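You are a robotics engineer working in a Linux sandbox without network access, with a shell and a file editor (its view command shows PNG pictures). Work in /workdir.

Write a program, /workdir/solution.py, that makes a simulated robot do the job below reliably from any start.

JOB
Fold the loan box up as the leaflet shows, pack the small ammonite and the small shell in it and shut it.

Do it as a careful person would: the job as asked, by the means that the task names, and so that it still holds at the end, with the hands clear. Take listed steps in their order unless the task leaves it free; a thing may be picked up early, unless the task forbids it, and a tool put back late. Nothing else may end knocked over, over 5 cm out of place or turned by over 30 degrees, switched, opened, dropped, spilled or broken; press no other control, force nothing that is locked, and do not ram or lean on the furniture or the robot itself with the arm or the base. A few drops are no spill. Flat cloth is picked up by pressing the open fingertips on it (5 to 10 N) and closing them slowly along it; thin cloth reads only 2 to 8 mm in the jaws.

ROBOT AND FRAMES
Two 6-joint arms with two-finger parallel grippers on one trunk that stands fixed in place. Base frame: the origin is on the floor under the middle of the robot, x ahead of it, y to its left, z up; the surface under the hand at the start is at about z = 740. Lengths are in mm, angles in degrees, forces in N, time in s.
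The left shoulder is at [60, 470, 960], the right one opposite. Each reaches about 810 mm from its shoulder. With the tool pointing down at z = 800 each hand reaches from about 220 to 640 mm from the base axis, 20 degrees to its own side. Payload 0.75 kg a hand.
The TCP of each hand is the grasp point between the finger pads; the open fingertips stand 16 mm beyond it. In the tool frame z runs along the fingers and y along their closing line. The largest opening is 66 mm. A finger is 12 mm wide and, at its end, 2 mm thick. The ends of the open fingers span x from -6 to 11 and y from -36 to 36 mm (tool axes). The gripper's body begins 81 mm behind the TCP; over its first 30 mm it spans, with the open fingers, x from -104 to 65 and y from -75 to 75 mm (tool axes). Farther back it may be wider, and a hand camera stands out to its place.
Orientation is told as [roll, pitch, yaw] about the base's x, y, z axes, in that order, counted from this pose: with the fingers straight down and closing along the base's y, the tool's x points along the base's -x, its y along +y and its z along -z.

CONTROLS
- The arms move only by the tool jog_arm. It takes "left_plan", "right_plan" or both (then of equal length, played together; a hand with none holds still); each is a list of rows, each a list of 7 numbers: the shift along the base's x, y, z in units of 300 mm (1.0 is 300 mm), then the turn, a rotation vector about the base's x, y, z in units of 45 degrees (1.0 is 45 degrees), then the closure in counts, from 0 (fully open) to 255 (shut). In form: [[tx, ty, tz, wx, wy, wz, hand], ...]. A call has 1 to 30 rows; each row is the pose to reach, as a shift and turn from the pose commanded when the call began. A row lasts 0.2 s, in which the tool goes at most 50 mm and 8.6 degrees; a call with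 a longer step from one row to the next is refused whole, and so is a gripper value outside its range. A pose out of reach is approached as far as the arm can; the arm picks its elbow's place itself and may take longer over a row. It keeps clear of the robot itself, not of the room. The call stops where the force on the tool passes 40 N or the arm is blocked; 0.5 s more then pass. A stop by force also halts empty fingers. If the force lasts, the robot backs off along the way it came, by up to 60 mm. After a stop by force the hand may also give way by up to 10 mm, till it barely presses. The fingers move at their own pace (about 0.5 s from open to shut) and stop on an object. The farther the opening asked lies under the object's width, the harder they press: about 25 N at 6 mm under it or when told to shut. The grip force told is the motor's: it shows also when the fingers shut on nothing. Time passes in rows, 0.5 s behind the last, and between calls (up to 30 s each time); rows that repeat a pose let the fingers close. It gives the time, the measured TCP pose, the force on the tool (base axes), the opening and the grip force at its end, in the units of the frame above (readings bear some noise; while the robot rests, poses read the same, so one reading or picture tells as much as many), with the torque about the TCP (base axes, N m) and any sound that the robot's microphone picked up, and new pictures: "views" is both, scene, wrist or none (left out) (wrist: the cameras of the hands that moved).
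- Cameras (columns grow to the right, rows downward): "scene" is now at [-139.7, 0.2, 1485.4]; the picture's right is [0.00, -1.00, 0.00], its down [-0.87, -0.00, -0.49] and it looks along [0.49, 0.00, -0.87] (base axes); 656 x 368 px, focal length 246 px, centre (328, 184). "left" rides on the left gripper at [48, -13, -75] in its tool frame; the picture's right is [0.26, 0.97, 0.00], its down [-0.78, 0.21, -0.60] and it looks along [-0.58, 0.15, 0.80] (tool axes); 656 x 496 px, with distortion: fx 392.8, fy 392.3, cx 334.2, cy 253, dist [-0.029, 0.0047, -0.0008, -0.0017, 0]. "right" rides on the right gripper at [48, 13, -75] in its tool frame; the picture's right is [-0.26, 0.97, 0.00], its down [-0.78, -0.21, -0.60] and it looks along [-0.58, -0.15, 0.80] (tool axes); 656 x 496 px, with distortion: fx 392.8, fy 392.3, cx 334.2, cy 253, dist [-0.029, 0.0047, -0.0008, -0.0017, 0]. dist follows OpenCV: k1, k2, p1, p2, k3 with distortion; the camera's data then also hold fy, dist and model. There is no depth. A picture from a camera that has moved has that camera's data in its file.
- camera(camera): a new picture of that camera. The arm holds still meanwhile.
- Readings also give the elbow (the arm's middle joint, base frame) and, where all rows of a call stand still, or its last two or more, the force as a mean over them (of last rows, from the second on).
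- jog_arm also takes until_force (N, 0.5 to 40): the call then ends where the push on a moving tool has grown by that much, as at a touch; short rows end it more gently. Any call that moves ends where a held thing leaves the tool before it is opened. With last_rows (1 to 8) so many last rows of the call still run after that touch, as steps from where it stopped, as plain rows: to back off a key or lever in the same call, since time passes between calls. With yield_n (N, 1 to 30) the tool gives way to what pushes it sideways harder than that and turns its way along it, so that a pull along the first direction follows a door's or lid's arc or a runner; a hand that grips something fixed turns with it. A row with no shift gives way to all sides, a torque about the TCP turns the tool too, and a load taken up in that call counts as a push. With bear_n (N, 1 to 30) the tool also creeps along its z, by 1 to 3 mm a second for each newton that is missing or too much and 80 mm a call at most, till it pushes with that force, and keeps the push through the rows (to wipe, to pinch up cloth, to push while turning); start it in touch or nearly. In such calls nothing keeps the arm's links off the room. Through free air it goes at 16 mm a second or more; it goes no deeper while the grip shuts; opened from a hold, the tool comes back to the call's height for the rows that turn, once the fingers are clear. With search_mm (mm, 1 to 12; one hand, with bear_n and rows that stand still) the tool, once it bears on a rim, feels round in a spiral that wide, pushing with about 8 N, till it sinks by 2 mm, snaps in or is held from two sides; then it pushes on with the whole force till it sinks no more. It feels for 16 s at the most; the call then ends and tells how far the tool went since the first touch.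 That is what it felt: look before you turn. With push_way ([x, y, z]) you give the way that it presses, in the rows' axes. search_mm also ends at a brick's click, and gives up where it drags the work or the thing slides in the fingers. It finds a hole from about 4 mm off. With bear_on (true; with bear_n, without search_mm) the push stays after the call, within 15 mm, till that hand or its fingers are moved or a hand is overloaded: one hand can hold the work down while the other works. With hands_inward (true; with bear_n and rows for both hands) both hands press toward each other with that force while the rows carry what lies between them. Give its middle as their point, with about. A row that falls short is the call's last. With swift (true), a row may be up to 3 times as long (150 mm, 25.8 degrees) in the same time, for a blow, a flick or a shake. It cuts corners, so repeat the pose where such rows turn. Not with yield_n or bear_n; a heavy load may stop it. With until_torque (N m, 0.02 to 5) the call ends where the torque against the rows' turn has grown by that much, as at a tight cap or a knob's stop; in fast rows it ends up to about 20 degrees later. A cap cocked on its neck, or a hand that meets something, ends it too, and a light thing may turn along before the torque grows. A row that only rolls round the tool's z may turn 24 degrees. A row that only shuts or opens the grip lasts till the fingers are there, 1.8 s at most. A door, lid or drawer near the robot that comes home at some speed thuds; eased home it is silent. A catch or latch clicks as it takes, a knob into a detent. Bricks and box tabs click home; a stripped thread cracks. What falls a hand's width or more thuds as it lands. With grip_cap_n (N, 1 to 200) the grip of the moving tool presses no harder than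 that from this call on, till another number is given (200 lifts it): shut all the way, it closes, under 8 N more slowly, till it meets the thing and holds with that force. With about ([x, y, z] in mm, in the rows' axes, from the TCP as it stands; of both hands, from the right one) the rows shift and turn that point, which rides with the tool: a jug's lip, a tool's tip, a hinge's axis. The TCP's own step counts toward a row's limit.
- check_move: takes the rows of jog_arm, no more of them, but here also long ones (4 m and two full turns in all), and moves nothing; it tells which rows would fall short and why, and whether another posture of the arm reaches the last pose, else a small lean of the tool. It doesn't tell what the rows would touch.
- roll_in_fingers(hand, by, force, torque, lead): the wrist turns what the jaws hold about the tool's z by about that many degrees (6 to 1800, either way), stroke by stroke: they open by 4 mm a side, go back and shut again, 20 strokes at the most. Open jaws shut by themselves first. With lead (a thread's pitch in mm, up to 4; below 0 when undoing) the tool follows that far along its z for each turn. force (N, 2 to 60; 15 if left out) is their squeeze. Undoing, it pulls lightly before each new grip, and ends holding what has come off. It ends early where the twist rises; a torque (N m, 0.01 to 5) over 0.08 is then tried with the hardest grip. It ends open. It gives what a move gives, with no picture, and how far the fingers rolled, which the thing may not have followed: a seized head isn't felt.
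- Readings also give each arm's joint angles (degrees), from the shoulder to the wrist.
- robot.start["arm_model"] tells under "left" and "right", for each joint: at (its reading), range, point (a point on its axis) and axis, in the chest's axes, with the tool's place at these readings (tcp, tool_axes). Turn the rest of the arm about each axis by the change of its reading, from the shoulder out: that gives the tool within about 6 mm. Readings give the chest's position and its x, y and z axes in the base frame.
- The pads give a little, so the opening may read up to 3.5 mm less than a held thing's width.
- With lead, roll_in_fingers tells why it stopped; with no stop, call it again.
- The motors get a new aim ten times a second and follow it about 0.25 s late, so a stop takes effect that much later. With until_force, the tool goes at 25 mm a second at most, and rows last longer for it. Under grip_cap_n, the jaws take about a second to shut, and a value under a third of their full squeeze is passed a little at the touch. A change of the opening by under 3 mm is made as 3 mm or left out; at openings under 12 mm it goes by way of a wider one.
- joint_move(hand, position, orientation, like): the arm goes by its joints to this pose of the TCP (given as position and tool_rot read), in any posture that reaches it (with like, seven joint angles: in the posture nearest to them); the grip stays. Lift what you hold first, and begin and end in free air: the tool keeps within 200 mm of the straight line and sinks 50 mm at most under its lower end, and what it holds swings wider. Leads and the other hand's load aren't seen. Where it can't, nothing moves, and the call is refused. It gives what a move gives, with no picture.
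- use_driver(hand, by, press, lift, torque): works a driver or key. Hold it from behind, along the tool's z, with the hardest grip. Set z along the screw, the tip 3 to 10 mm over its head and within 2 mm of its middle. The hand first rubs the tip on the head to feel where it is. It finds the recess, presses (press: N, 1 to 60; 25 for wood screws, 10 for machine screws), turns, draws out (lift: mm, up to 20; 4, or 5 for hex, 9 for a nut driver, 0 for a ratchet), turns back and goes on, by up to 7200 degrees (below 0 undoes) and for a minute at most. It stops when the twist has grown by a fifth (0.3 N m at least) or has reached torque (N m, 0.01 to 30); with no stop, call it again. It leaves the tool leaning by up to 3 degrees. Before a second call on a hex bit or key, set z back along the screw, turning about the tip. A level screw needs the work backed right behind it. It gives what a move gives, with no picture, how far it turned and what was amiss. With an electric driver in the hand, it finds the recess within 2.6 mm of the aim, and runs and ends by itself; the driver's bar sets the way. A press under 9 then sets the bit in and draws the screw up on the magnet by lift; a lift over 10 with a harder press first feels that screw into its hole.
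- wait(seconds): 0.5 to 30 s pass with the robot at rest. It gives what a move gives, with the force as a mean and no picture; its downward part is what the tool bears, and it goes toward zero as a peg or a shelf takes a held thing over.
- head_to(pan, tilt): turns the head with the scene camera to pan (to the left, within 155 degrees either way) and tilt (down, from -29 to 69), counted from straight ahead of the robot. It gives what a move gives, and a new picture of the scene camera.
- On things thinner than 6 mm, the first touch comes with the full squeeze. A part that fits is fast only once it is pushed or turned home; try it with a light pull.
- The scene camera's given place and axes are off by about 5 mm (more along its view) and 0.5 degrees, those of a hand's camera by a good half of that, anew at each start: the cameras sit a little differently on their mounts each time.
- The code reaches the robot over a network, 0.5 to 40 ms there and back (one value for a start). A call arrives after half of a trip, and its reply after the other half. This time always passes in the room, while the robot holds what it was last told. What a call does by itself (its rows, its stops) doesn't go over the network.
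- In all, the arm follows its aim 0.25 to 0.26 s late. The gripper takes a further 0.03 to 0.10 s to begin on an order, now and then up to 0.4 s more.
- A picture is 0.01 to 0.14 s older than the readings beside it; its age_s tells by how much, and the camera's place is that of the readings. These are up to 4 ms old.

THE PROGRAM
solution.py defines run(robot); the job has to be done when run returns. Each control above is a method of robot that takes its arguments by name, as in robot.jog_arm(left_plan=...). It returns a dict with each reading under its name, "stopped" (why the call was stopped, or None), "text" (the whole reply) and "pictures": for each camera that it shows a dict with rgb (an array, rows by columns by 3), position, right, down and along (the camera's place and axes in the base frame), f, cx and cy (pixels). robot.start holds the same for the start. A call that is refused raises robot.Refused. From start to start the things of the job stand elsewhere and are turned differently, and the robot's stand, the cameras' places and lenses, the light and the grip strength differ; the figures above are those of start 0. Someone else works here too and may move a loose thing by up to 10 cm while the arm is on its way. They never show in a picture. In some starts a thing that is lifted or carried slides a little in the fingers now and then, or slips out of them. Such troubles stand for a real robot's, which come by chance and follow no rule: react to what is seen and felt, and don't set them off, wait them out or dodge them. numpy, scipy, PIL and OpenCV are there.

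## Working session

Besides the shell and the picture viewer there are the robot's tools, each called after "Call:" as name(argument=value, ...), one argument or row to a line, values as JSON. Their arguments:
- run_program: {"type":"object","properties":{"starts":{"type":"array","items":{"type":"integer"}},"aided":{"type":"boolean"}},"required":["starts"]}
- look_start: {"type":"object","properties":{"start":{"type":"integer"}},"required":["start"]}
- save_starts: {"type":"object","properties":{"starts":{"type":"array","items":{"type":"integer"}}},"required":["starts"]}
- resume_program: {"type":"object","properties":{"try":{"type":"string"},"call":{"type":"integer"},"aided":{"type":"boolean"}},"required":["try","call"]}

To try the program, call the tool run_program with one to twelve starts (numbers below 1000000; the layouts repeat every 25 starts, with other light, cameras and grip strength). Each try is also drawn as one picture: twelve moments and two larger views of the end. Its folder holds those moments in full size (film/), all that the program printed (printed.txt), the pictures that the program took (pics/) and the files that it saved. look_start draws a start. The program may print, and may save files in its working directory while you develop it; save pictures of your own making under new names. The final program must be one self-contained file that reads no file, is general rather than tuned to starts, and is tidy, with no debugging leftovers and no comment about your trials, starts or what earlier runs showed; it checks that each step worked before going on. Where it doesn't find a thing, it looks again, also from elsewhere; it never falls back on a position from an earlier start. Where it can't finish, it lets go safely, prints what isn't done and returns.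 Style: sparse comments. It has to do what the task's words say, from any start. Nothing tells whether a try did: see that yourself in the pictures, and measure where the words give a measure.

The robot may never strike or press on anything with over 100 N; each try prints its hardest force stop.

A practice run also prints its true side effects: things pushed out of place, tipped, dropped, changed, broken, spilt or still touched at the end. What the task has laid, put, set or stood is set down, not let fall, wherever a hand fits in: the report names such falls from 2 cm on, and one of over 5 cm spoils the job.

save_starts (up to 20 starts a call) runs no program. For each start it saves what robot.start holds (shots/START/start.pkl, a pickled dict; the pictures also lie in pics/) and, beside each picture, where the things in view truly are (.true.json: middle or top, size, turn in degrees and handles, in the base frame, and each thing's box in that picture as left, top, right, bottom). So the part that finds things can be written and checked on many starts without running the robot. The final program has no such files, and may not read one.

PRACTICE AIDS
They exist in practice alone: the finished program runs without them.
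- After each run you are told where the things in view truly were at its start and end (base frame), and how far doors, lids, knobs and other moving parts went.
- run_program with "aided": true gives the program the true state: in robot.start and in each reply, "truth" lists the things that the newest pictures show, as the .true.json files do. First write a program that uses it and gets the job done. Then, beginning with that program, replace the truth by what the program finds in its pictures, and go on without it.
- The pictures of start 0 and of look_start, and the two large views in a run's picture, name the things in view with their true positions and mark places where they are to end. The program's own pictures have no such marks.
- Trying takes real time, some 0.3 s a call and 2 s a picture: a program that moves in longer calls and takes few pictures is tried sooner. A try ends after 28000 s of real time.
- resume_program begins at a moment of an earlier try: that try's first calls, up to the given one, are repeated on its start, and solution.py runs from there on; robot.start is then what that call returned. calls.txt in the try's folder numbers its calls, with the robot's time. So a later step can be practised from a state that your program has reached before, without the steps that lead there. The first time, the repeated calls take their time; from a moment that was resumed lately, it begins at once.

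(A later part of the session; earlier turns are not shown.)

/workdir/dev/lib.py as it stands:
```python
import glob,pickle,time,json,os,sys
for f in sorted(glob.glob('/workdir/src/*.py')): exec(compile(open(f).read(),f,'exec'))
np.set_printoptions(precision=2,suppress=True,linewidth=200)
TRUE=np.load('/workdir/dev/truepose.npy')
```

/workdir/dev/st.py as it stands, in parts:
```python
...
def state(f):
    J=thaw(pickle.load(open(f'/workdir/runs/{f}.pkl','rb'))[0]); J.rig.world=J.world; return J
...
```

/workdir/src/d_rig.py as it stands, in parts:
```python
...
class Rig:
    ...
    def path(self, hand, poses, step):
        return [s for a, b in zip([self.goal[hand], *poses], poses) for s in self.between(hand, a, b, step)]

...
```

```bash
cd /workdir && sed -n 330,640p src/g_job.py; cat dev/harness.py; cat dev/st.py
```

```text
    def roll_rim(self):
        """The outer finger stands the front wall up; the inner one rolls the rim over the ears, and both squeeze."""
        rig, hand, start = self.rig, "left", self.world.angle("front")
        crease, R = self.front_crease()

        def outer(wall, r, tilt, gap=OPEN, inward=0.0, down=0.0):
            point = crease.at(r, wall) - crease.ray(wall + 90) * CARD / 2
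            return touching(crease.turned(R, -tilt), point, inward * crease.ray(wall + 90) - down * Z, gap, crease.out)

        self.travel(hand, outer(start - 12, 75, 45).shifted(Z * 15))
        rig.move(hand, outer(start - 12, 62, 45), outer(start - 12, 42, 45), step=10)
        rig.push(hand, *(outer(wall, 42, 45, inward=2.5) for wall in np.linspace(start, 89, 6)), step=10)
        for row in ((42, 42, 52, 2, 0), (41, 28, 48, 2, 1), (40, 12, 43, 0, 3), (38, 2, 40, 0, 4), (29, 0, 36, 0, 4),
                    (21, 0, 30, 0, 4), (12, 0, 24, 0, 3), (8, 0, 14, 0, 2)):
            self.insist({hand: rig.path(hand, [outer(89, *row)], 5)})
        squeezing = [pinching(R, crease.at(8, 90) - crease.out * 3.4, -2 * Z)] * 6
        self.insist({hand: squeezing}, grip_cap_n=12)
        if rig.pose(hand).gap > 15:
            rocking = [outer(89, 8, tilt, 9, down=2) for tilt in np.repeat((0, 4, 8, 4, 0), 4)]
            self.insist({hand: rocking + squeezing}, grip_cap_n=16)

    def insist(self, paths, **options):
        """Plays rows in which the card may snap away from the fingers, which ends a move early."""
        for _ in range(3):
            holding = {self.holder[0]: [self.holder[1]]} if self.holder else {}
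            try:
                return self.rig.play({**holding, **paths}, free=False, **options)
            except Stopped as stop:
                if "left the tool" not in str(stop):
                    raise
                paths = {hand: path[-1:] * 3 for hand, path in paths.items()}

    def roll_front(self):
        world = self.world
        self.hold_tray()
        if world.angle("top") + world.angle("inner") < 55:
            self.bend_rim()
            world.assume_folds({"front": (27, 10), "top": (50, 15), "inner": (14, 5)})
            self.see("left", (0, -90), ["front"], ["top", "inner"])
        self.roll_rim()

    def straddle_front(self):
        crease, R = self.front_crease()
        pose = pinching(R, crease.at(14, 90) - crease.out * 3.4, gap=26)
        self.travel("left", pose.shifted(Z * 45))
        self.rig.settle("left", 1.5)
        self.rig.push("left", pose, pose.shifted(gap=14), step=10)

    def seat_tabs(self, clicks):
        """With the wall between the fingers of the left hand, the right one presses its tabs into the floor."""
        rig = self.rig
        top = pinching(posture(X, 20, Y) @ rot(-Z * np.pi / 2), self.on_box(62, -64.5, WALL + CARD))

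        def press(force, gap, cap=16):
            self.insist({"left": [rig.goal["left"].shifted(gap=gap)] * 4, "right": [top.shifted(push=-force * Z)]},
                        grip_cap_n=cap)

        self.let_go()
        rig.move("right", rig.goal["right"].shifted(Z * 50), top.shifted(Z * 30 - Y * 90), top.shifted(Z * 10))
        rig.settle("right", 1.2)
        rig.push("right", top, top.shifted(push=-2 * Z), step=5)
        for _ in range(3):
            for force, gap in ((6, None), (7, 0), (7, 0), (13, 0), (20, 0), (20, 12)):
                press(force, gap)
            if rig.clicks > clicks:
                break
        press(18, 16)
        press(18, 30, 200)
        rig.push("right", top.shifted(push=-8 * Z), top, top.shifted(Z * 30), top.shifted(Z * 50 - Y * 160), step=15)
        rig.move("left", rig.goal["left"].shifted(Z * 70), step=15)

    def lock_front(self):
        """The wall can also stand with its tabs beside their slots: only a click tells that they are in."""
        world, clicks = self.world, self.rig.clicks
        for _ in retries(5, "the tabs of the front wall do not catch"):
            with self.attempt():
                if world.angle("front") < 82:
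                    clicks = self.rig.clicks
                    self.roll_front()
                else:
                    self.straddle_front()
                self.seat_tabs(clicks)
            if self.rig.clicks > clicks:
                world.assume_folds({**WALL_STANDING, "front": (88, 12)})
            else:
                world.assume_folds({"front": (65, 20), "top": (55, 15), "inner": (70, 20)})
            self.see("left", (0, -30), ["front"], ["top", "inner"], 76)
            if world.angle("front") >= 82:
                world.assume_folds(WALL_STANDING)
                if self.rig.clicks > clicks:
                    return

    # ------------------------------------------------------------ lid

    def raise_wings(self):
        """The wings are to stand upright; the flap is to keep the spring with which it holds the lid shut."""
        self.arrange(NEAR_PLACE, LID_Y)
        self.fold("near wing", (-32, 174, 24, 30, 1), 160, 88, 3.5, 18, 1, -8)
        self.fold("flap", (0, 148, 24, 30, 1), 96, 45, 3, 0, tilt=14)
        self.arrange(FAR_PLACE, LID_Y)
        self.fold("far wing", (32, 174, 24, 30, 1), 160, 88, 3.5, 25, 1, 8)

    def stow(self, fossil, others, seat):
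        """Carries a fossil low to the nearest wall, lifts it over and sets it on the floor of the box."""
        taken = self.pick(fossil, others)
        if not taken:
            return False
        hand, fossil = taken
        held, (origin, axes) = self.rig.goal[hand], self.world.box()
        closing, source = held.R[:, 1] @ axes, (fossil - origin) @ axes
        turn = np.arctan(closing[0] / closing[1])
        out = -Y if source[1] < -HALF_Y - 30 else X * np.sign(source[0])
        wall = np.abs(out) @ (HALF_X, HALF_Y, 0) - out @ seat

        def over(off, z):
            middle = self.on_box(*seat + out * off + Z * (z + FOSSIL_HEIGHT / 2))
            return Pose(middle + rot(Z * turn) @ (held.p - fossil), rot(Z * turn) @ held.R, 0)

        if not self.reaches(hand, over(0, 0)):
            turn -= np.pi * np.sign(turn)
        self.rig.move(hand, held.shifted(Z * 25), over(wall + 66, 25), over(wall + 39, 60), over(wall - 41, 60),
                      over(0, 35), step=20)
        self.set_down(hand, over(0, CARD / 2))
        return True

    def nudge(self, fossil, seat):
        """Slides a fossil over the floor of the box under the fingertips."""
        R, top = posture(-Y, 10, X, 1), fossil[2] + FOSSIL_HEIGHT / 2
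        a, b = (touching(R, vec(*point[:2], top), gap=8) for point in (fossil, self.on_box(*seat)))
        self.travel("left", a.shifted(Z * 10))
        self.rig.push("left", a, *(s.shifted(push=-4 * Z) for s in (a, a, b)), b, b.shifted(Z * 40), step=5)

    def contents(self):
        """Where the fossils in the box lie, as seen from straight above."""
        self.see("left")
        self.travel("left", self.facing("left", posture(-Y, 26, X, 1), self.on_box(0, 0), 250, 0.19))
        view = self.rig.view("left")
        self.take_in(view)
        return find_packed(self.world, view)[:2]

    def free_seat(self, fossil, packed):
        """The seat farthest from the fossil that is packed, else the nearest."""
        return max(SEATS, key=lambda seat: min((np.linalg.norm(self.on_box(*seat) - other) for other in packed),
                                               default=-np.linalg.norm(self.on_box(*seat) - fossil)))

    def pack(self):
        """The fossils are to lie clear of the walls, along which the wings and the flap go down."""
        self.arrange(FAR_PLACE, LID_Y, (0, -HALF_Y))
        count = 0
        for _ in retries(10, "a fossil is not in the box"):
            loose = self.fossils(2 - count) if count < 2 else []
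            packed = self.contents()
            origin, axes = self.world.box()
            astray = [fossil for fossil in packed if (np.abs((fossil - origin) @ axes)[:2] > (47, 27)).any()]
            count = len(packed)
            loose = sorted(loose[:2 - count], key=lambda fossil: -np.linalg.norm(fossil - shoulder("left")))
            with self.attempt():
                if astray:
                    self.nudge(astray[0], self.free_seat(astray[0], [f for f in packed if f is not astray[0]]))
                elif count == 2:
                    return
                elif loose:
                    count += self.stow(loose[0], packed + loose[1:], self.free_seat(loose[0], packed))

    def lift_lid(self):
        """Lifts the lid by its flap, so that it stays a little off the table."""
        world, rig = self.world, self.rig
        self.secure("left", (0, 45, 18, 25, 1), (0, 185), ["flap"])
        crease, flap = Crease(world, "back"), world.angle("flap")
        R = posture(X, 0, crease.out)

        def at(angle, gap=0.0, pull=0.0):
            return pinching(crease.turned(R, flap - 90 + 0.95 * angle), crease.at(WALL + LID, angle) + 12 * crease.ray(flap + angle),
                            pull * (crease.ray(angle) + 0.3 * crease.ray(angle + 90)), gap)

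        self.travel("right", at(0, 30).shifted(45 * crease.ray(flap)))
        rig.move("right", at(0, 30), step=12)
        rig.settle("right", 1.5)
        if rig.grip("right", 0) > 0.8:
            rig.play({"right": [at(angle, pull=min(4, 1 + angle)) for angle in range(0, 40, 3)]}, free=False)
            rig.robot.wait(seconds=5)
            rig.play({"right": [at(angle) for angle in range(36, 15, -4)]}, free=False)
        self.withdraw("right")
        world.assume_fold("back", 14, 8)
        self.see("right", (0, 140), ["back"])

    def swing_lid(self):
        """While the left hand holds the front wall, a right fingertip swings the lid over and keeps it there."""
        world, rig = self.world, self.rig
        self.hold("left", 0, -70, 16, 25, 1, WALL + CARD / 2)
        crease, back, lid = Crease(world, "back"), world.angle("back"), world.angle("lid")
        rig.push("left", self.brace(4 * crease.out))

        def behind(back, lid, r=108, force=1.2, lean=45):
            R, slope = posture(-crease.out, lean, crease.axis), back + lid
            point = crease.at(WALL, back) + r * crease.ray(slope) - crease.ray(slope + 90) * CARD / 2
            corner = R @ vec(np.interp(slope, (120, 150), TIP_X), 0, TIP_Z)
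            return Pose(point - corner, R, 0, force * crease.ray(slope + 90))

        if back < 30:
            self.travel("right", behind(4, 0, 185, 0))
            rig.move("right", behind(4, 0, 130, 0), behind(6, 0, 120, 0), behind(20, 0, 118), step=12)
        else:
            self.travel("right", behind(back - 12, lid, force=0))
        rig.push("right", *(behind(angle, max(lid, 5), 114) for angle in range(30, 81, 10) if angle > back),
                 *(behind(90, angle) for angle in range(10, 51, 10) if angle > lid), behind(89, max(lid, 50)), step=12)
        (_, holding), self.holder = self.holder, None
        rig.push("left", holding.shifted(), holding.shifted(Z * 10 - crease.out * 15), holding.shifted(Z * 15 - crease.out * 110), step=12)
        rig.push("right", behind(90, 57, 100, lean=42), behind(90, 66, 100, lean=40), behind(90, 66, 66, 2, 56), step=6)
        world.assume_folds({"back": (90, 1), "lid": (68, 4), "flap": (world.angle("flap"), 6)})

    def tuck_flap(self):
        """The left hand takes the lid's corner and squeezes the flap in; the right one backs the box meanwhile."""
        world, rig = self.world, self.rig
        self.see("left", (0, -30), check=["lid", "flap"])
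        crease, start, R = Crease(world, "back"), world.angle("flap"), rig.goal["right"].R

        def on_lid(lid, r, off=0.0):
            return crease.at(WALL, 90) + r * crease.ray(90 + lid) - (CARD / 2 + off) * crease.ray(180 + lid)

        def spanning(inner, outer, push=0 * Z):
            pointing = np.cross(inner - outer, crease.axis)
            R = tool_axes(-pointing * np.sign(pointing[2]), inner - outer)
            return pinching(R if R[0, 0] < 0 else R * (-1, -1, 1), (inner + outer) / 2, push, np.linalg.norm(inner - outer))

        def corner(lid, flap, squeeze=0.0, down=0.0, off=(0, 0)):
            slope = 90 + lid + flap
            outer = on_lid(lid, LID, -CARD / 2) + 24 * crease.ray(slope) - (CARD / 2 + off[1]) * crease.ray(slope + 90)
            return spanning(on_lid(lid, LID - 22, off[0]), outer, squeeze * crease.ray(slope + 90) - down * Z)

        def backing(off, height=32, force=0.0):
            point = crease.at(height, 90) + crease.out * (CARD / 2 + off)
            return Pose(point - R @ vec(TIP_X[0], 0, TIP_Z), R, 0, -force * crease.out)

        def level_with_wall(lid, force):
            return spanning(on_lid(lid, LID - 24), on_lid(lid, LID - 24) - 32 * crease.out, -force * Z)

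        self.travel("left", corner(66, start, off=(25, 25)).shifted(-8 * crease.out, 50))
        rig.move("left", corner(66, start, off=(3, 8)), step=8)
        rig.settle("left")
        rig.push("left", corner(67, start, down=1.2, off=(0, 3)))
        rig.move("right", rig.goal["right"].shifted(30 * (Z + crease.out)), backing(25, 80), backing(15), backing(2), step=15)
        rig.settle("right")
        flaps = np.linspace(start, 103, 9)
        forces = np.interp(flaps, (55, 95), (0, 3.5))
        self.insist({"left": [corner(67, flap, force, 1.5) for flap, force in zip(flaps, forces)],
                     "right": [backing(0, force=force) for force in forces]})
        self.insist({"left": [corner(lid, 103 - (lid - 70) * 0.8, 3, 2.5) for lid in range(68, 78)]})
        self.insist({"left": rig.path("left", [level_with_wall(77, 2.5)], 6), "right": [backing(0), backing(3)]})
        self.insist({"left": [level_with_wall(lid, 3) for lid in range(78, 91, 2)] + [level_with_wall(90, 8)] * 2})
        rig.robot.wait(seconds=8)
        rig.push("left", level_with_wall(90, 0), level_with_wall(90, 0).shifted(Z * 40), step=6)
        rig.move("right", backing(40, 45), backing(90, 120))

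    def press_lid(self):
        self.hold("left", 0, -45, 10, 25, 1, WALL + CARD)
        self.rig.robot.wait(seconds=8)
        self.let_go()

    def shut(self):
        world = self.world
        for _ in retries(6, "the lid does not stay shut"):
            with self.attempt():
                if world.angle("back") < 8:
                    self.lift_lid()
                    continue
                if world.angle("back") > 80 and world.angle("lid") > 74:
                    self.press_lid()
                else:
                    self.swing_lid()
                    self.tuck_flap()
            world.assume_folds({"back": (80, 20), "lid": (80, 20), "flap": (85, 2)})
            self.see("left", measure=["back", "lid"], enough=85)
            if world.angle("back") > 84 and world.angle("lid") > 85:
                return
            if world.angle("lid") <= 74:
                world.assume_fold("flap", 54, 6)


def run(robot):
    job = Job(robot)
    steps = job.steps()
    try:
        while steps:
            steps[0][1]()
            steps.pop(0)
    except (Trouble, robot.Refused) as trouble:
        print(f"Stopped: {trouble}. Not done: " + "; ".join(name for name, _ in steps) + ".")
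    with suppress(Trouble, robot.Refused):
        if steps:
            job.release()
        job.park(*HANDS)


# ======== development harness
import pickle, time, traceback
np.set_printoptions(precision=1,suppress=True,linewidth=200)
TN={'front':'front wall','top':'wall top','inner':'inner wall','back':'back wall','flap':'lid flap','far wing':'left lid wing','near wing':'right lid wing'}
TN={n:'loan box '+TN.get(n,n.replace('near','right').replace('far','left')) for n in HINGES}
SHORT={n:(''.join(w[0] for w in n.split()).upper() if ' ' in n else n) for n in HINGES}
LOG=[]; BRIEF=[]
def note(*a): LOG.append(' '.join(map(str,a))); open('log.txt','a').write(LOG[-1]+'\n')
def brief(*a): note(*a); BRIEF.append(LOG[-1])
class Spy:
    def __init__(s,robot): s.r=robot; s.start=robot.start; s.Refused=robot.Refused; s.n=0; s.truth={}; s.old={}; s.see(robot.start); s.t=0; s.pics=0
    def see(s,r):
        for t in r.get('truth') or []: s.truth[t['name']]=t
    def __getattr__(s,name):
        def f(**kw):
            r=getattr(s.r,name)(**kw); s.n+=1; s.see(r); s.t=r.get('time',s.t); s.pics+=bool(r.get('pictures'))
            odd=[l for l in r['text'].split('\n') if l and l!='taken' and not l.startswith(('left_','right_','time','chest','head','left joints','right joints','stops so far'))]
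            if odd: brief(f'   [{s.n}]',' | '.join(odd)[:150])
            if name!='camera':
                fr=[x.name for x in traceback.extract_stack() if x.name not in ('play','send','move','push','f','run','grip','settle','checked','<lambda>')][-2:]
                extra=''
                for h in HANDS:
                    if h+'_plan' in kw and not TRACE.isdisjoint(fr):
                        p=JOB.rig.pose(h); p=Pose(*JOB.world.tool(h,inverse(h,*read_pose(r,h)))); o,B=JOB.world.box(); g=JOB.rig.goal[h]
                        extra+=f" {h[0]} tip{(p.p+p.R@vec(3.5,0,TIP_Z)-o)@B} e{(p.p-g.p)@B} F{vec(*r[h+'_contact_force'])@B} g{r[h+'_finger_gap']}"
                n=s.news()
                if FINE and all(TN[k] in s.truth for k in ('front','top','inner')):
                    a=[s.truth[TN[k]]['now'] for k in ('front','top','inner')]; c=rad(np.cumsum(a)); L=vec(49.1,6.7,50.4)
                    if sum(a)>235: n+=f" <{a[0]:.1f} {a[1]:.1f} {a[2]:.1f} tab {-L@np.cos(c):.1f},{L@np.sin(c):.1f} G{r.get('left_gripper_force')}>"
                if n or extra: note(f'  {s.n}',fr[-1],n,extra)
            return r
        return f
    def now(s):
        d={SHORT[n]:round(s.truth[TN[n]]['now']) for n in HINGES if TN[n] in s.truth}
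        t=s.truth.get('loan box')
        if t: d['box']=(int(t['centre'][0]),int(t['centre'][1]),int(t['yaw'])); d['tilt']=t['tilt']
        for k in ('ammonite','shell'):
            if 'small '+k in s.truth: d[k]=tuple(map(int,s.truth['small '+k]['centre']))
        return d
    def news(s):
        now=s.now(); ch={k:v for k,v in now.items() if np.abs(np.subtract(v,s.old.get(k,0))).max()>1.5}; s.old.update(ch)
        return ' '.join(f'{k}={v}'.replace(' ','') for k,v in ch.items())
def freeze(o):
    if type(o).__name__ in ('World','Servo','Pose','Rig','Job'): return ('@',type(o).__name__,{k:freeze(v) for k,v in o.__dict__.items() if k!='robot'})
    if isinstance(o,dict): return {k:freeze(v) for k,v in o.items()}
    if isinstance(o,(list,tuple)): return type(o)(map(freeze,o))
    return o
def thaw(o):
    if isinstance(o,tuple) and len(o)==3 and isinstance(o[0],str) and o[0]=='@':
        c=globals()[o[1]]; n=c.__new__(c); n.__dict__.update({k:thaw(v) for k,v in o[2].items()}); return n
    if isinstance(o,dict): return {k:thaw(v) for k,v in o.items()}
    if isinstance(o,(list,tuple)): return type(o)(map(thaw,o))
    return o
_update=World.update; _view=View.__init__
def _v(s,name,reply,readings,grey=0.0):
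    _view(s,name,reply,readings,grey); s.raw=(name,{'pictures':{name:reply['pictures'][name]}},{k:v for k,v in readings.items() if k.endswith(('position','tool_rot'))},grey)
View.__init__=_v
def _u(w,view,reach=0):
    before=freeze(w); before=pickle.loads(pickle.dumps(before)); w.quality=(0,0,0); ok=_update(w,view,reach); spy=JOB.rig.robot; t=spy.now(); text=''
    bad=not ok
    if ok and 'box' in t:
        text=f"box{w.x[PLANAR][:2]-t['box'][:2]} {deg(wrap(w.x[PLANAR][2]-rad(t['box'][2]))):.1f}"
    for n in HINGES:
        if ok and (abs(w.angle(n)-t.get(SHORT[n],w.angle(n)))>3 or w.doubt(n)>3 or before[2]['P'][FOLD[n],FOLD[n]]>rad(3)**2): text+=f" {SHORT[n]}={w.angle(n):.0f}~{w.doubt(n):.0f}({t.get(SHORT[n])})"
    note(f' see{spy.n}',view.name[0],reach,'ok' if ok else 'NO',*np.round(w.quality).astype(int),text)
    if KEEP or bad: pickle.dump((view.raw,before,reach,t),open(f'view{spy.n}_{reach}.pkl','wb'))
    return ok
World.update=_u
_play=Rig.play
def checked(s,paths,*a,**k):
    for h,path in paths.items():
        o=s.goal[OTHER[h]]; qs=[s.world.joints(h,p.p,p.R) for p in path]; qs=np.array([q+jacobian(h,q)[:3].T@p.push/1000/STIFFNESS for q,p in zip(qs,path)])
        apart=min(hands_apart(p,o) for p in path[::2]) if len(paths)==1 else 99; plat=min(PLATFORM.distance(hand_points(p)) for p in path[::2])
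        over=deg(np.maximum(JOINT_LOW-JOINT_PLAY-qs,qs-JOINT_HIGH-JOINT_PLAY).max(0))
        pts=np.vstack([edge_points([PANELS[n].bounds],8)@R.T+t for n,(R,t) in s.world.frames().items()]); card=min(Blocks(BODY,p.p,p.R).distance(pts) for p in path[::2]+path[-1:])
        if apart<0 or plat<2 or over.max()>0 or (card<CARDMIN and len(paths)==1): brief(f'  !{s.robot.n+1}',[x.name for x in traceback.extract_stack()][-4:-1],h,f'apart {apart:.0f} platform {plat:.0f} card {card:.0f}',*[f'q{i+1}+{v:.1f}' for i,v in enumerate(over) if v>0])
    return _play(s,paths,*a,**k)
Rig.play=checked
def save(name,i): pickle.dump((freeze(JOB),i,JOB.rig.robot.n,JOB.rig.robot.truth),open(f'{name}.pkl','wb')); brief('==',name,'call',JOB.rig.robot.n,f't={JOB.rig.robot.t:.0f}',*[f'{k}={v}'.replace(' ','') for k,v in JOB.rig.robot.now().items() if v and len(BRIEF)>=0 and SHOW])
def run(robot):
    global JOB
    spy=Spy(robot); first=0
    if FROM:
        import glob
        options=[pickle.load(open(f,'rb')) for f in glob.glob('/workdir/runs/'+FROM+'.pkl')]
        state,first,spy.n,spy.truth=min(options,key=lambda o: np.abs(np.subtract(o[0][2]['rig'][2]['reply']['left_position'],robot.start['left_position'])).sum()+abs(o[0][2]['rig'][2]['reply']['time']-robot.start['time']))
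        spy.see(robot.start); JOB=thaw(state); JOB.rig.robot=spy; JOB.rig.world=JOB.world; spy.news(); JOB.rig.__dict__.setdefault('greys',{c:[] for c in SLOT})
        if abs(JOB.rig.reply['time']-robot.start['time'])>3:
            JOB.rig.reply=robot.start; JOB.holder=None
            for h,sv in JOB.rig.servo.items(): sv.q=inverse(h,*read_pose(robot.start,h)); sv.way*=0; sv.reset(sv.likely_aim(robot.start)); JOB.rig.goal[h]=JOB.rig.pose(h)
    else: JOB=Job(spy)
    try:
        if 'experiment' in globals(): experiment(JOB)
        else:
            for i,(name,step) in enumerate(JOB.steps()):
                if first<=i<=UNTIL: step(); save(f's{i+1}',i+1)
            if UNTIL>20: JOB.park(*HANDS)
    except Exception as e:
        brief('FAILED',traceback.format_exc()[-500:] if not isinstance(e,Trouble) else repr(e)); 
        try: save('end',first)
        except Exception: pass
    print('\n'.join(BRIEF[-TAIL:]))
CARDMIN=2; FINE=False; FROM=None; UNTIL=99; TRACE=set(); KEEP=False; SHOW=False; TAIL=12
# loads a saved job state
exec(open('/workdir/dev/vw.py').read().replace("__name__=='__main__'","0"))
def thaw(o):
    if isinstance(o,tuple) and len(o)==3 and isinstance(o[0],str) and o[0]=='@':
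        c=globals()[o[1]]; n=c.__new__(c); n.__dict__.update({k:thaw(v) for k,v in o[2].items()}); return n
    if isinstance(o,dict): return {k:thaw(v) for k,v in o.items()}
    if isinstance(o,(list,tuple)): return type(o)(map(thaw,o))
    return o
def state(f):
    J=thaw(pickle.load(open(f'/workdir/runs/{f}.pkl','rb'))[0]); J.rig.world=J.world; return J
def picture(w,f):
    d=json.load(open(f'/workdir/runs/{f}.json')); name=f.split('_')[-1]; d['rgb']=cv2.imread(f'/workdir/runs/{f}.png')[...,::-1]; r={}
    if name in HANDS:
        R=rot(rotvec(np.column_stack([d['right'],d['down'],d['along']])))@w.mount[name][1].T; p=vec(*d['position'])-R@w.mount[name][0]
        r={name+'_position':p,name+'_tool_rot':Rotation.from_matrix(R@DOWN).as_euler('xyz',degrees=True)}
    return View(name,{'pictures':{name:d}},r)
```

```bash
cd /workdir && head -60 runs/061_start61/log.txt; ls runs/061_start61/pics | head -40; cat dev/vw.py
```

```text
  1 travel box=(257,-97,170) ammonite=(329,214,751) shell=(422,246,751) 
 see3 s 0 NO 240 440 0 
 see4 s 0 NO 238 439 0 
 see5 s 0 NO 239 440 0 
 see8 l 60 NO 0 0 0 
 see8 l 30 NO 0 0 0 
 see8 l 130 NO 0 0 0 
 see8 l 50 NO 0 0 0 
 see10 l 60 NO 0 0 0 
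 see10 l 30 NO 0 0 0 
 see10 l 130 NO 0 0 0 
 see10 l 50 NO 0 0 0 
 see12 l 60 NO 0 0 0 
 see12 l 30 NO 0 0 0 
 see12 l 130 NO 0 0 0 
 see12 l 50 NO 0 0 0 
 see14 l 60 NO 0 0 0 
 see14 l 30 NO 0 0 0 
 see14 l 130 NO 0 0 0 
 see14 l 50 NO 0 0 0 
 see16 l 60 NO 0 0 0 
 see16 l 30 NO 0 0 0 
 see16 l 130 NO 0 0 0 
 see16 l 50 NO 0 0 0 
 see19 l 60 NO 0 0 0 
 see19 l 30 NO 0 0 0 
 see19 l 130 NO 0 0 0 
 see19 l 50 NO 0 0 0 
 see21 l 60 NO 0 0 0 
 see21 l 30 NO 0 0 0 
 see21 l 130 NO 0 0 0 
 see21 l 50 NO 0 0 0 
 see25 r 60 ok 165 165 2 box[-4.2  6. ] 0.0
 see27 r 60 ok 116 116 1 box[-7.6  4.2] 0.7
 see30 r 60 ok 138 158 2 box[-7.2  4. ] 0.7
 see32 r 60 ok 88 88 1 box[-7.6  4.2] 0.7
 see34 r 60 ok 245 246 3 box[-7.3  3.1] 0.7
 see36 r 60 ok 92 97 1 box[-7.3  3. ] 0.6
 see38 r 60 ok 189 189 5 box[-7.3  3.2] 0.6
 see41 s 0 NO 240 440 0 
 see42 s 0 NO 239 439 0 
 see43 s 0 NO 239 440 0 
 see46 l 60 NO 0 0 0 
 see46 l 30 NO 0 0 0 
 see46 l 130 NO 0 0 0 
 see46 l 50 NO 0 0 0 
 see48 l 60 NO 0 0 0 
 see48 l 30 NO 0 0 0 
 see48 l 130 NO 0 0 0 
 see48 l 50 NO 0 0 0 
 see50 l 60 NO 0 0 0 
 see50 l 30 NO 0 0 0 
 see50 l 130 NO 0 0 0 
 see50 l 50 NO 0 0 0 
 see52 l 60 NO 0 0 0 
 see52 l 30 NO 0 0 0 
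 see52 l 130 NO 0 0 0 
 see52 l 50 NO 0 0 0 
 see54 l 60 NO 0 0 0 
 see54 l 30 NO 0 0 0 
000_left.json
000_left.png
000_right.json
000_right.png
000_scene.json
000_scene.png
004_scene.json
004_scene.png
005_scene.json
005_scene.png
006_scene.json
006_scene.png
010_left.json
010_left.png
013_left.json
013_left.png
015_left.json
015_left.png
018_left.json
018_left.png
020_left.json
020_left.png
024_left.json
024_left.png
027_left.json
027_left.png
033_right.json
033_right.png
035_right.json
035_right.png
039_right.json
039_right.png
042_right.json
042_right.png
044_right.json
044_right.png
047_right.json
047_right.png
049_right.json
049_right.png
# usage: vw.py file... : replays a saved view through the present vision code and draws the result
exec(open('/workdir/dev/lib.py').read())
SHORT={n:(''.join(w[0] for w in n.split()).upper() if ' ' in n else n) for n in HINGES}
def load(f):
    raw,before,reach,t=pickle.load(open(f,'rb')); w=World.__new__(World); w.__dict__.update(before[2]); return View(*raw),w,reach,t,raw[1]['pictures'][raw[0]]['rgb']
def draw(v,w,rgb):
    im=np.ascontiguousarray(rgb[...,::-1]).copy(); cam=w.camera(v); fr=w.frames(); o,s,n=outline(fr,cam[0])
    for p in v.project(cam,place(fr,o,s)): cv2.circle(im,tuple(np.round(p).astype(int)),1,(0,255,0),-1)
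    return im
if __name__=='__main__':
    ims=[]
    for f in sys.argv[1:]:
        v,w,reach,t,rgb=load(f); loose=[n for n in HINGES if w.doubt(n)>3]; pri={n:(round(w.angle(n)),round(w.doubt(n))) for n in loose}; w.quality=0
        ok=w.update(v,reach); print(f,ok,w.quality,[(SHORT[n],pri[n],round(w.angle(n)),round(w.doubt(n)),t.get(SHORT[n])) for n in loose])
        ims.append(draw(v,w,rgb))
    while len(ims)%2 and len(ims)>1: ims.append(ims[0]*0)
    cv2.imwrite('/workdir/m.png',ims[0] if len(ims)==1 else np.vstack([np.hstack(ims[i:i+2]) for i in range(0,len(ims),2)]))
```

```bash
cd /workdir && tail -60 runs/061_start3/log.txt | cut -c1-220; ls runs/061_start3/*.pkl; ls runs/061_start3/pics | tail -20
```

```text
  187 turn_ear   r tip[ 83.2 100.7  59.7] e[-0.1 -1.  -0.4] F[ 0.8  2.3 -0.3] g39.1
  188 turn_ear   r tip[ 82.8 102.5  24.9] e[-0.4  0.7 -0.3] F[-0.1 -0.5  1.6] g39.1
  189 turn_ear NS=85 NBE=-1  r tip[ 84.2 105.2  22.4] e[ 0.9  3.4 -2.7] F[-0.2  1.3  0.5] g2.0
  190 turn_ear front=-3 inner=2 NBE=149  r tip[64.1 32.1 27.5] e[-1.2 -2.2  1.2] F[ 0.9  0.5 -1.3] g2.2
  192 turn_ear NBE=88  r tip[44.2 67.3 28.7] e[-3.2  0.4  1.1] F[-2.7 -3.3 -2. ] g2.2
  193 turn_ear front=-1 inner=0  r tip[43.7 67.  28.7] e[-3.6  0.2  1.1] F[-0.1 -0.9  0.6] g26.1
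  194 turn_ear   r tip[48.7 65.2 78.4] e[ 1.3 -1.6  0.7] F[ 0.1  0.6 -1.5] g26.1
 see196 r 30 ok 238 291 1 box[-9.8  0.7] 0.5 NBE=85~25(87)
  206 drag NS=83 box=(387,1,-179) 
 see208 r 30 ok 170 214 1 box[-10.7   0.9] 0.4
 see216 l 30 ok 237 254 1 box[-10.8   1.5] 0.4
  217 travel   l tip[ -79.7 -101.8   59.3] e[ 3.5 -0.1 -0.8] F[ 0.9 -0.6  0.8] g39.8
  218 turn_ear   l tip[ -82.  -102.3   58.8] e[ 1.2 -0.5 -1.4] F[ 3.8 -2.7  0.3] g39.8
  219 turn_ear   l tip[ -82.1 -101.1   58.8] e[ 1.2  0.6 -1.3] F[-3.7  3.2 -0.6] g39.8
  220 turn_ear   l tip[ -81.5 -101.8   58.3] e[ 1.8 -0.1 -1.9] F[-1.2  0.8 -1.6] g39.8
  221 turn_ear   l tip[ -85.  -100.3   63.1] e[-1.6  1.3  2.9] F[ 0.   0.5 -0.5] g39.8
  222 turn_ear   l tip[ -84.9 -101.    26.2] e[-1.6  0.6  1.1] F[ 0.5 -0.2 -0.2] g39.8
  223 turn_ear FS=86  l tip[ -83.7 -103.7   21.6] e[-0.5 -1.9 -3.5] F[ 1.2 -1.9  0.2] g2.0
  224 turn_ear FS=84 FFE=147  l tip[-63.6 -33.4  25.3] e[ 1.6  1.1 -1.1] F[ 3.4 -2.3  0. ] g2.3
  226 turn_ear FFE=89  l tip[-46.1 -66.4  25.2] e[ 1.1  0.5 -2.5] F[-3.4  4.  -2.7] g2.2
  227 turn_ear FS=80 FFE=86  l tip[-48.1 -67.   26.2] e[-0.8 -0.1 -1.4] F[-3.3  4.7 -1.1] g26.1
  228 turn_ear   l tip[-48.2 -68.7  76. ] e[-0.8 -1.8 -1.6] F[-0.1 -0.2 -1.5] g26.1
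 see230 l 30 ok 245 257 4 box[-11.   2.] 0.3 FFE=91~21(86) FBE=88~2(85)
  231 travel   l tip[  78.7 -107.3   90.6] e[-5.9 -5.2 30.6] F[-0.3  0.3  1. ] g41.9
  232 travel   l tip[  84.1 -103.2   57.6] e[ 0.9 -1.4 -2.5] F[-0.3  0.3  0.6] g39.1
  233 turn_ear   l tip[ 83.1 -99.3  61.1] e[-0.2  2.3  0.9] F[ 0.5  0.6 -1.7] g39.1
  234 turn_ear   l tip[  82.8 -101.2   61.6] e[-0.4  0.4  1.4] F[-0.5  2.3 -1.3] g39.1
  235 turn_ear   l tip[  83.6 -102.8   59.4] e[ 0.3 -1.1 -0.7] F[ 0.9 -1.5 -0.2] g39.1
  236 turn_ear   l tip[  82.9 -102.5   24.5] e[-0.3 -0.8 -0.6] F[-1.   0.2  0.9] g39.1
  237 turn_ear NS=86 NFE=0  l tip[  83.3 -102.4   22.5] e[ 0.1 -0.7 -2.6] F[0.7 0.2 1.2] g2.2
  238 turn_ear back=-2 lid=2 NFE=149  l tip[ 65.1 -33.1  27.1] e[-0.2  1.4  0.7] F[ 0.3 -0.4 -1.2] g2.2
  240 turn_ear NFE=88  l tip[ 46.2 -66.4  28.4] e[-1.2  0.5  0.7] F[-2.2  2.9 -2. ] g2.2
  241 turn_ear lid=0 NS=84  l tip[ 46.8 -65.9  29. ] e[-0.7  0.9  1.3] F[-1.   2.6 -1.5] g26.1
  242 turn_ear   l tip[ 47.9 -66.3  80.7] e[0.5 0.6 3.1] F[-0.6 -0.2 -1.4] g26.1
 see244 l 30 ok 257 270 1 box[-11.2   2.2] 0.3 NFE=11~26(88) FBE=89~2(85)
  245 travel   l tip[  73.4 -103.9   86.3] e[-3.5 -2.6 25.8] F[-0.6  0.2  1.1] g41.9
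  246 travel   l tip[  75.7 -101.8   58.6] e[-0.5 -0.8 -2. ] F[0.1 0.4 1.6] g39.1
  247 turn_ear   l tip[  75.7 -100.9   61.6] e[-0.4  0.1  1. ] F[-1.3  2.9 -2.2] g39.1
  248 turn_ear   l tip[  76.8 -100.7   25.8] e[0.6 0.3 0.1] F[-0.3  0.6  0.9] g39.1
  249 turn_ear   l tip[  77.2 -101.8   23.3] e[ 1.  -0.7 -2.3] F[-0.5 -0.4  1.1] g0.0
  250 turn_ear   l tip[  77.1 -102.3   23.3] e[ 0.9 -1.2 -2.3] F[-0.3 -0.9  1.1] g25.9
  251 turn_ear   l tip[ 75.8 -99.7  76.5] e[-0.3  1.2  0.8] F[ 0.5 -0.1 -1.2] g25.9
 see254 l 30 ok 259 271 1 box[-11.1   2. ] 0.2 NFE=7~22(88) FBE=89~2(85)
  255 travel   l tip[  74.5 -104.3   88.7] e[-5.5 -2.5 28.4] F[-0.3  0.3  0.7] g41.9
  256 travel   l tip[  79.4 -101.9   59.4] e[ 0.4 -0.4 -1.1] F[ 0.5 -0.1  1.2] g39.1
  257 turn_ear   l tip[  79.5 -102.7   24.9] e[ 0.5 -1.3 -0.5] F[-0.1  0.4  0.7] g39.1
  258 turn_ear   l tip[  82.  -105.3   20.9] e[ 2.8 -3.6 -4.5] F[ 0.9 -2.4  0.7] g0.0
  259 turn_ear   l tip[  82.2 -105.2   20.8] e[ 3.  -3.5 -4.6] F[ 0.9 -1.3  0.8] g25.9
  260 turn_ear   l tip[  79.2 -100.1   75. ] e[ 0.2  1.3 -0.4] F[-0.3  1.6 -0.1] g25.9
 see263 l 30 ok 254 269 1 box[-11.3   2. ] 0.3 NFE=23~37(88) FBE=89~2(85)
  264 travel   l tip[ 67.6 -98.5  80.8] e[-1.5  0.2 19.6] F[ 0.7 -0.6  1.1] g40.9
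  265 travel   l tip[  68.9 -100.2   59.3] e[-0.2 -1.3 -1.8] F[-0.4  0.8  0.1] g40.9
  266 turn_ear   l tip[ 68.9 -99.   60.9] e[-0.2 -0.2 -0.2] F[-0.8  0.  -1.4] g40.9
  267 turn_ear   l tip[ 68.9 -97.8  25.9] e[-0.1  0.9 -0.3] F[-0.3  0.   1.4] g40.9
  268 turn_ear   l tip[  70.9 -101.    22.4] e[ 1.8 -2.  -3.7] F[ 0.6 -1.7  0.8] g0.0
  269 turn_ear   l tip[  70.6 -100.4   22.4] e[ 1.5 -1.5 -3.7] F[ 0.8 -1.3  1.8] g25.9
  270 turn_ear   l tip[ 68.7 -97.3  78.8] e[-0.4  1.4  2.6] F[ 0.5  1.1 -1.5] g25.9
 see273 l 30 ok 258 271 1 box[-11.2   1.8] 0.2 NFE=8~24(88) FBE=89~2(85)
FAILED Trouble('the near front ear does not stay in')
== end call 273 t=640
runs/061_start3/end.pkl
runs/061_start3/s1.pkl
runs/061_start3/s2.pkl
runs/061_start3/s3.pkl
runs/061_start3/s4.pkl
207_right.json
207_right.png
219_right.json
219_right.png
233_right.json
233_right.png
246_right.json
246_right.png
254_left.json
254_left.png
269_left.json
269_left.png
284_left.json
284_left.png
295_left.json
295_left.png
305_left.json
305_left.png
315_left.json
315_left.png
```

```bash
cd /workdir && python3 dev/vw.py runs/061_start61/view3_0.pkl && cp m.png m1.png && python3 dev/vw.py runs/061_start61/view8_60.pkl runs/061_start61/view10_60.pkl runs/061_start61/view12_60.pkl runs/061_start61/view14_60.pkl; python3 - <<'E'
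import cv2,numpy as np
a=cv2.imread('/workdir/m1.png'); cv2.imwrite('/workdir/m1.png',cv2.resize(a,None,fx=2,fy=2,interpolation=cv2.INTER_CUBIC))
E
```

```text
runs/061_start61/view3_0.pkl False (np.int64(240), np.int64(440), np.float64(0.36014689778757614)) []
runs/061_start61/view8_60.pkl False 0 []
runs/061_start61/view10_60.pkl False 0 []
runs/061_start61/view12_60.pkl False 0 []
runs/061_start61/view14_60.pkl False 0 []
```

View /workdir/m1.png

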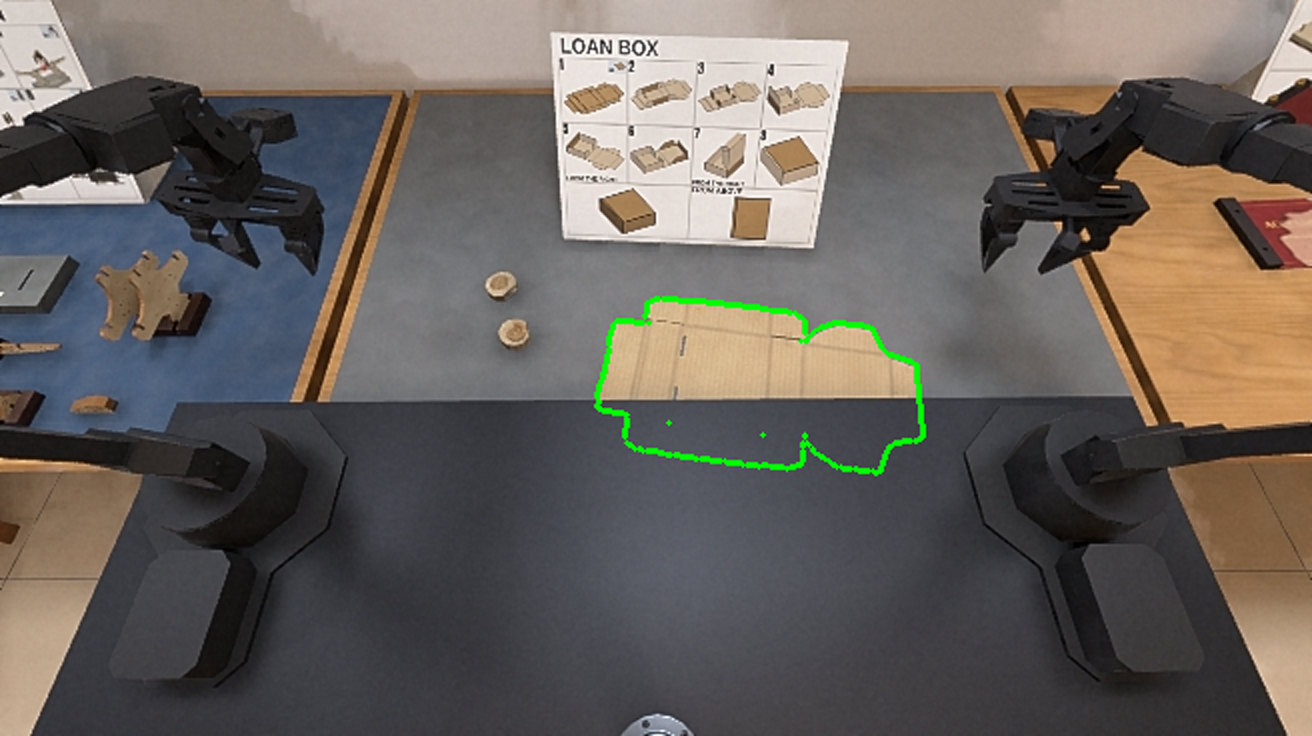

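View /workdir/m.png

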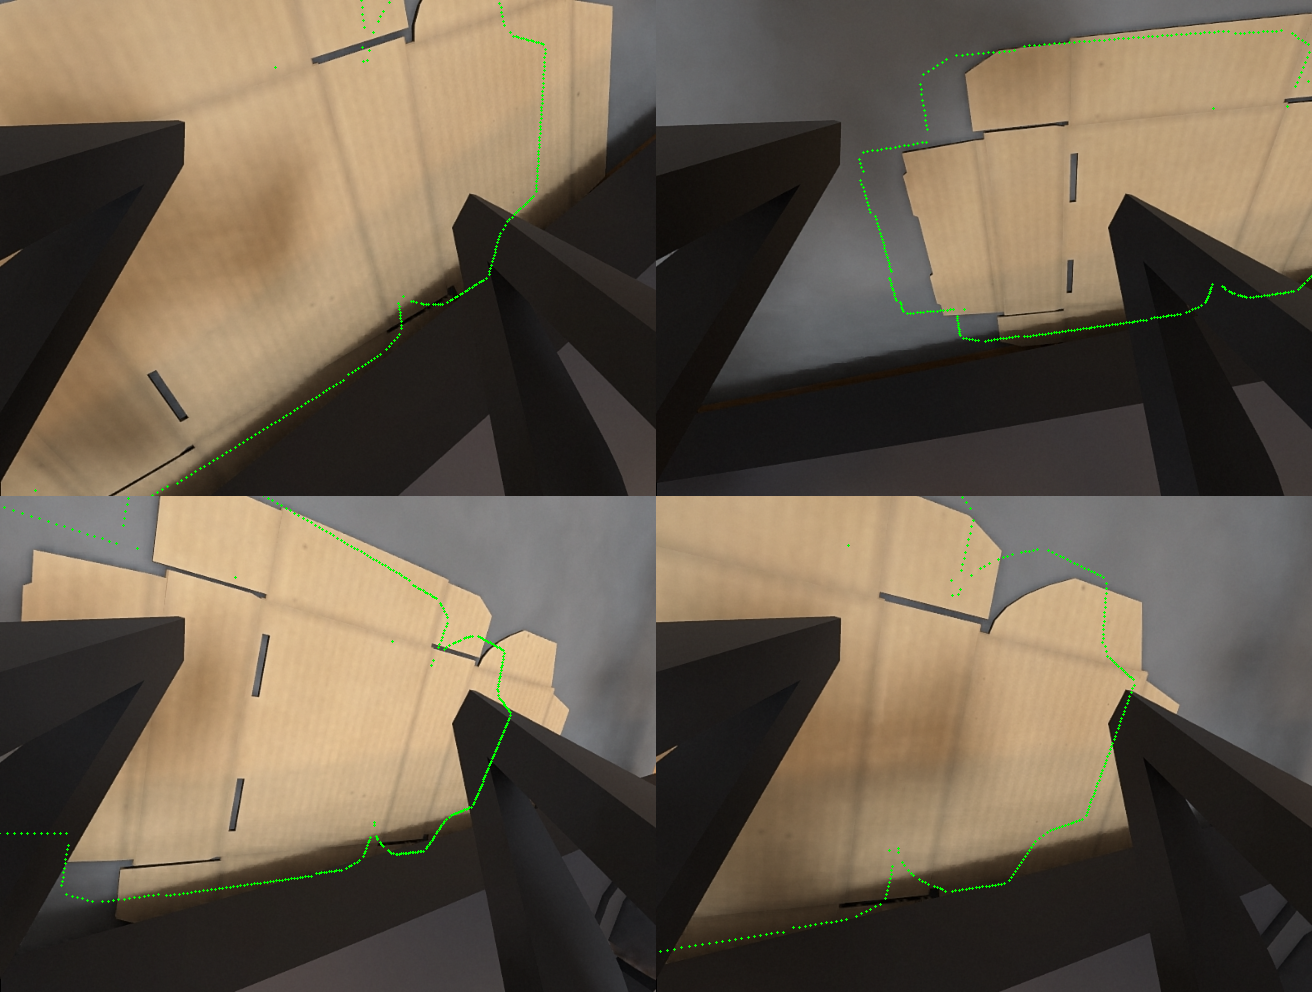

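```bash
cd /workdir && cat > /tmp/a.py <<'E'
exec(open('/workdir/dev/st.py').read())
import glob
J=state('061_start61/end'); print({k:np.round(v,3) for k,v in J.rig.greys.items()})
for f in sorted(glob.glob('/workdir/runs/0[56][19]_*/s1.pkl')):
    J=state(f[len('/workdir/runs/'):-4]); print(f[14:-7],{k:(np.round(np.array(v)*1000).astype(int).tolist()) for k,v in J.rig.greys.items()})
E
python3 /tmp/a.py; ls shots | wc -l; cat dev/lib.py
```

```text
{'left': array([0.13, 0.13, 0.13, 0.13, 0.13, 0.13, 0.13, 0.14, 0.13, 0.13, 0.13, 0.13, 0.14, 0.13, 0.13, 0.13, 0.13, 0.13, 0.14, 0.13, 0.13], dtype=float32), 'right': array([0.02, 0.01, 0.01, 0.02, 0.01, 0.01, 0.01, 0.01, 0.01, 0.01, 0.01, 0.02, 0.01, 0.02, 0.01, 0.02, 0.01, 0.01, 0.01, 0.01, 0.02], dtype=float32), 'scene': array([-0., -0., -0., -0., -0., -0., -0., -0., -0.], dtype=float32)}
25
import glob,pickle,time,json,os,sys
for f in sorted(glob.glob('/workdir/src/*.py')): exec(compile(open(f).read(),f,'exec'))
np.set_printoptions(precision=2,suppress=True,linewidth=200)
TRUE=np.load('/workdir/dev/truepose.npy')Traceback (most recent call last):
  File "/tmp/a.py", line 5, in <module>
    J=state(f[len('/workdir/runs/'):-4]); print(f[14:-7],{k:(np.round(np.array(v)*1000).astype(int).tolist()) for k,v in J.rig.greys.items()})
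                                                                                                                         ^^^^^^^^^^^
AttributeError: 'Rig' object has no attribute 'greys'
```

```bash
cd /workdir && cat > /tmp/a.py <<'E'
exec(open('/workdir/dev/st.py').read())
import glob
for d in sorted(glob.glob('/workdir/runs/05[2-9]_*')+glob.glob('/workdir/runs/06*')):
    fs=sorted(glob.glob(d+'/s*.pkl'),key=os.path.getmtime)
    if not fs: continue
    J=state(fs[-1][len('/workdir/runs/'):-4])
    if not hasattr(J.rig,'greys'): continue
    print(d[14:],' '.join(f"{k[0]}:{np.round(np.percentile(v,[0,10,50,90,100])*1000).astype(int)}" for k,v in J.rig.greys.items() if v))
E
python3 /tmp/a.py
```

```text
059_start20 l:[20 21 24 27 32] r:[24 28 32 36 46] s:[8 8 8 9 9]
059_start21 l:[18 19 21 23 34] r:[-9 -8 -5 -1  5] s:[-19 -19 -19 -18 -18]
059_start22 l:[-21 -16 -13  -9  -4] r:[-1  1  7 13 21] s:[-12 -12 -12  -9  -9]
059_start23 l:[ 8 11 13 17 33] r:[ 5  7 11 13 20] s:[19 19 19 19 19]
059_start24 l:[ 0  1  7 10 12] r:[-1  1  6 11 15] s:[54 54 54 54 54]
059_start3 l:[-13  -7  -4   4 127] r:[-12 -11  -6  -3   8] s:[-5 -4 -4 -4 -4]
059_start39 l:[24 25 28 30 32] r:[31 31 34 38 65] s:[30 30 30 30 30]
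059_start40 l:[ 7 10 12 17 30] r:[-11  -8  -3   2  10] s:[-14 -14 -14 -13 -13]
059_start41 l:[-48 -46 -43 -40 -38] r:[-9 -8 -4  1 11] s:[-2 -2 -2 -1 -1]
059_start42 l:[-19 -17 -16 -13   8] r:[-17 -17 -15 -14 -12] s:[-30 -30 -30 -29 -29]
059_start43 l:[-5 -2  1  4  7] r:[ 4  5 11 15 19] s:[8 8 8 9 9]
059_start44 l:[14 16 19 23 25] r:[ 1  2  6  9 20] s:[28 28 29 30 30]
061_start28 l:[10 12 15 17 18] r:[-4 -3  1 36 40] s:[-6 -6 -6 -6 -6]
061_start3 l:[-13  -9  -6  -3   8] r:[-11  -9  -6   6  44] s:[-5 -4 -4 -4 -4]
061_start39 l:[24 25 29 29 30] r:[30 31 34 37 65] s:[30 30 30 30 30]
061_start43 l:[-2 -1  2  5  7] r:[ 4  5 12 15 19] s:[8 8 8 9 9]
061_start50 l:[ 0  1  5  7 17] r:[-18 -17 -14 -11   2] s:[3 3 3 5 5]
```

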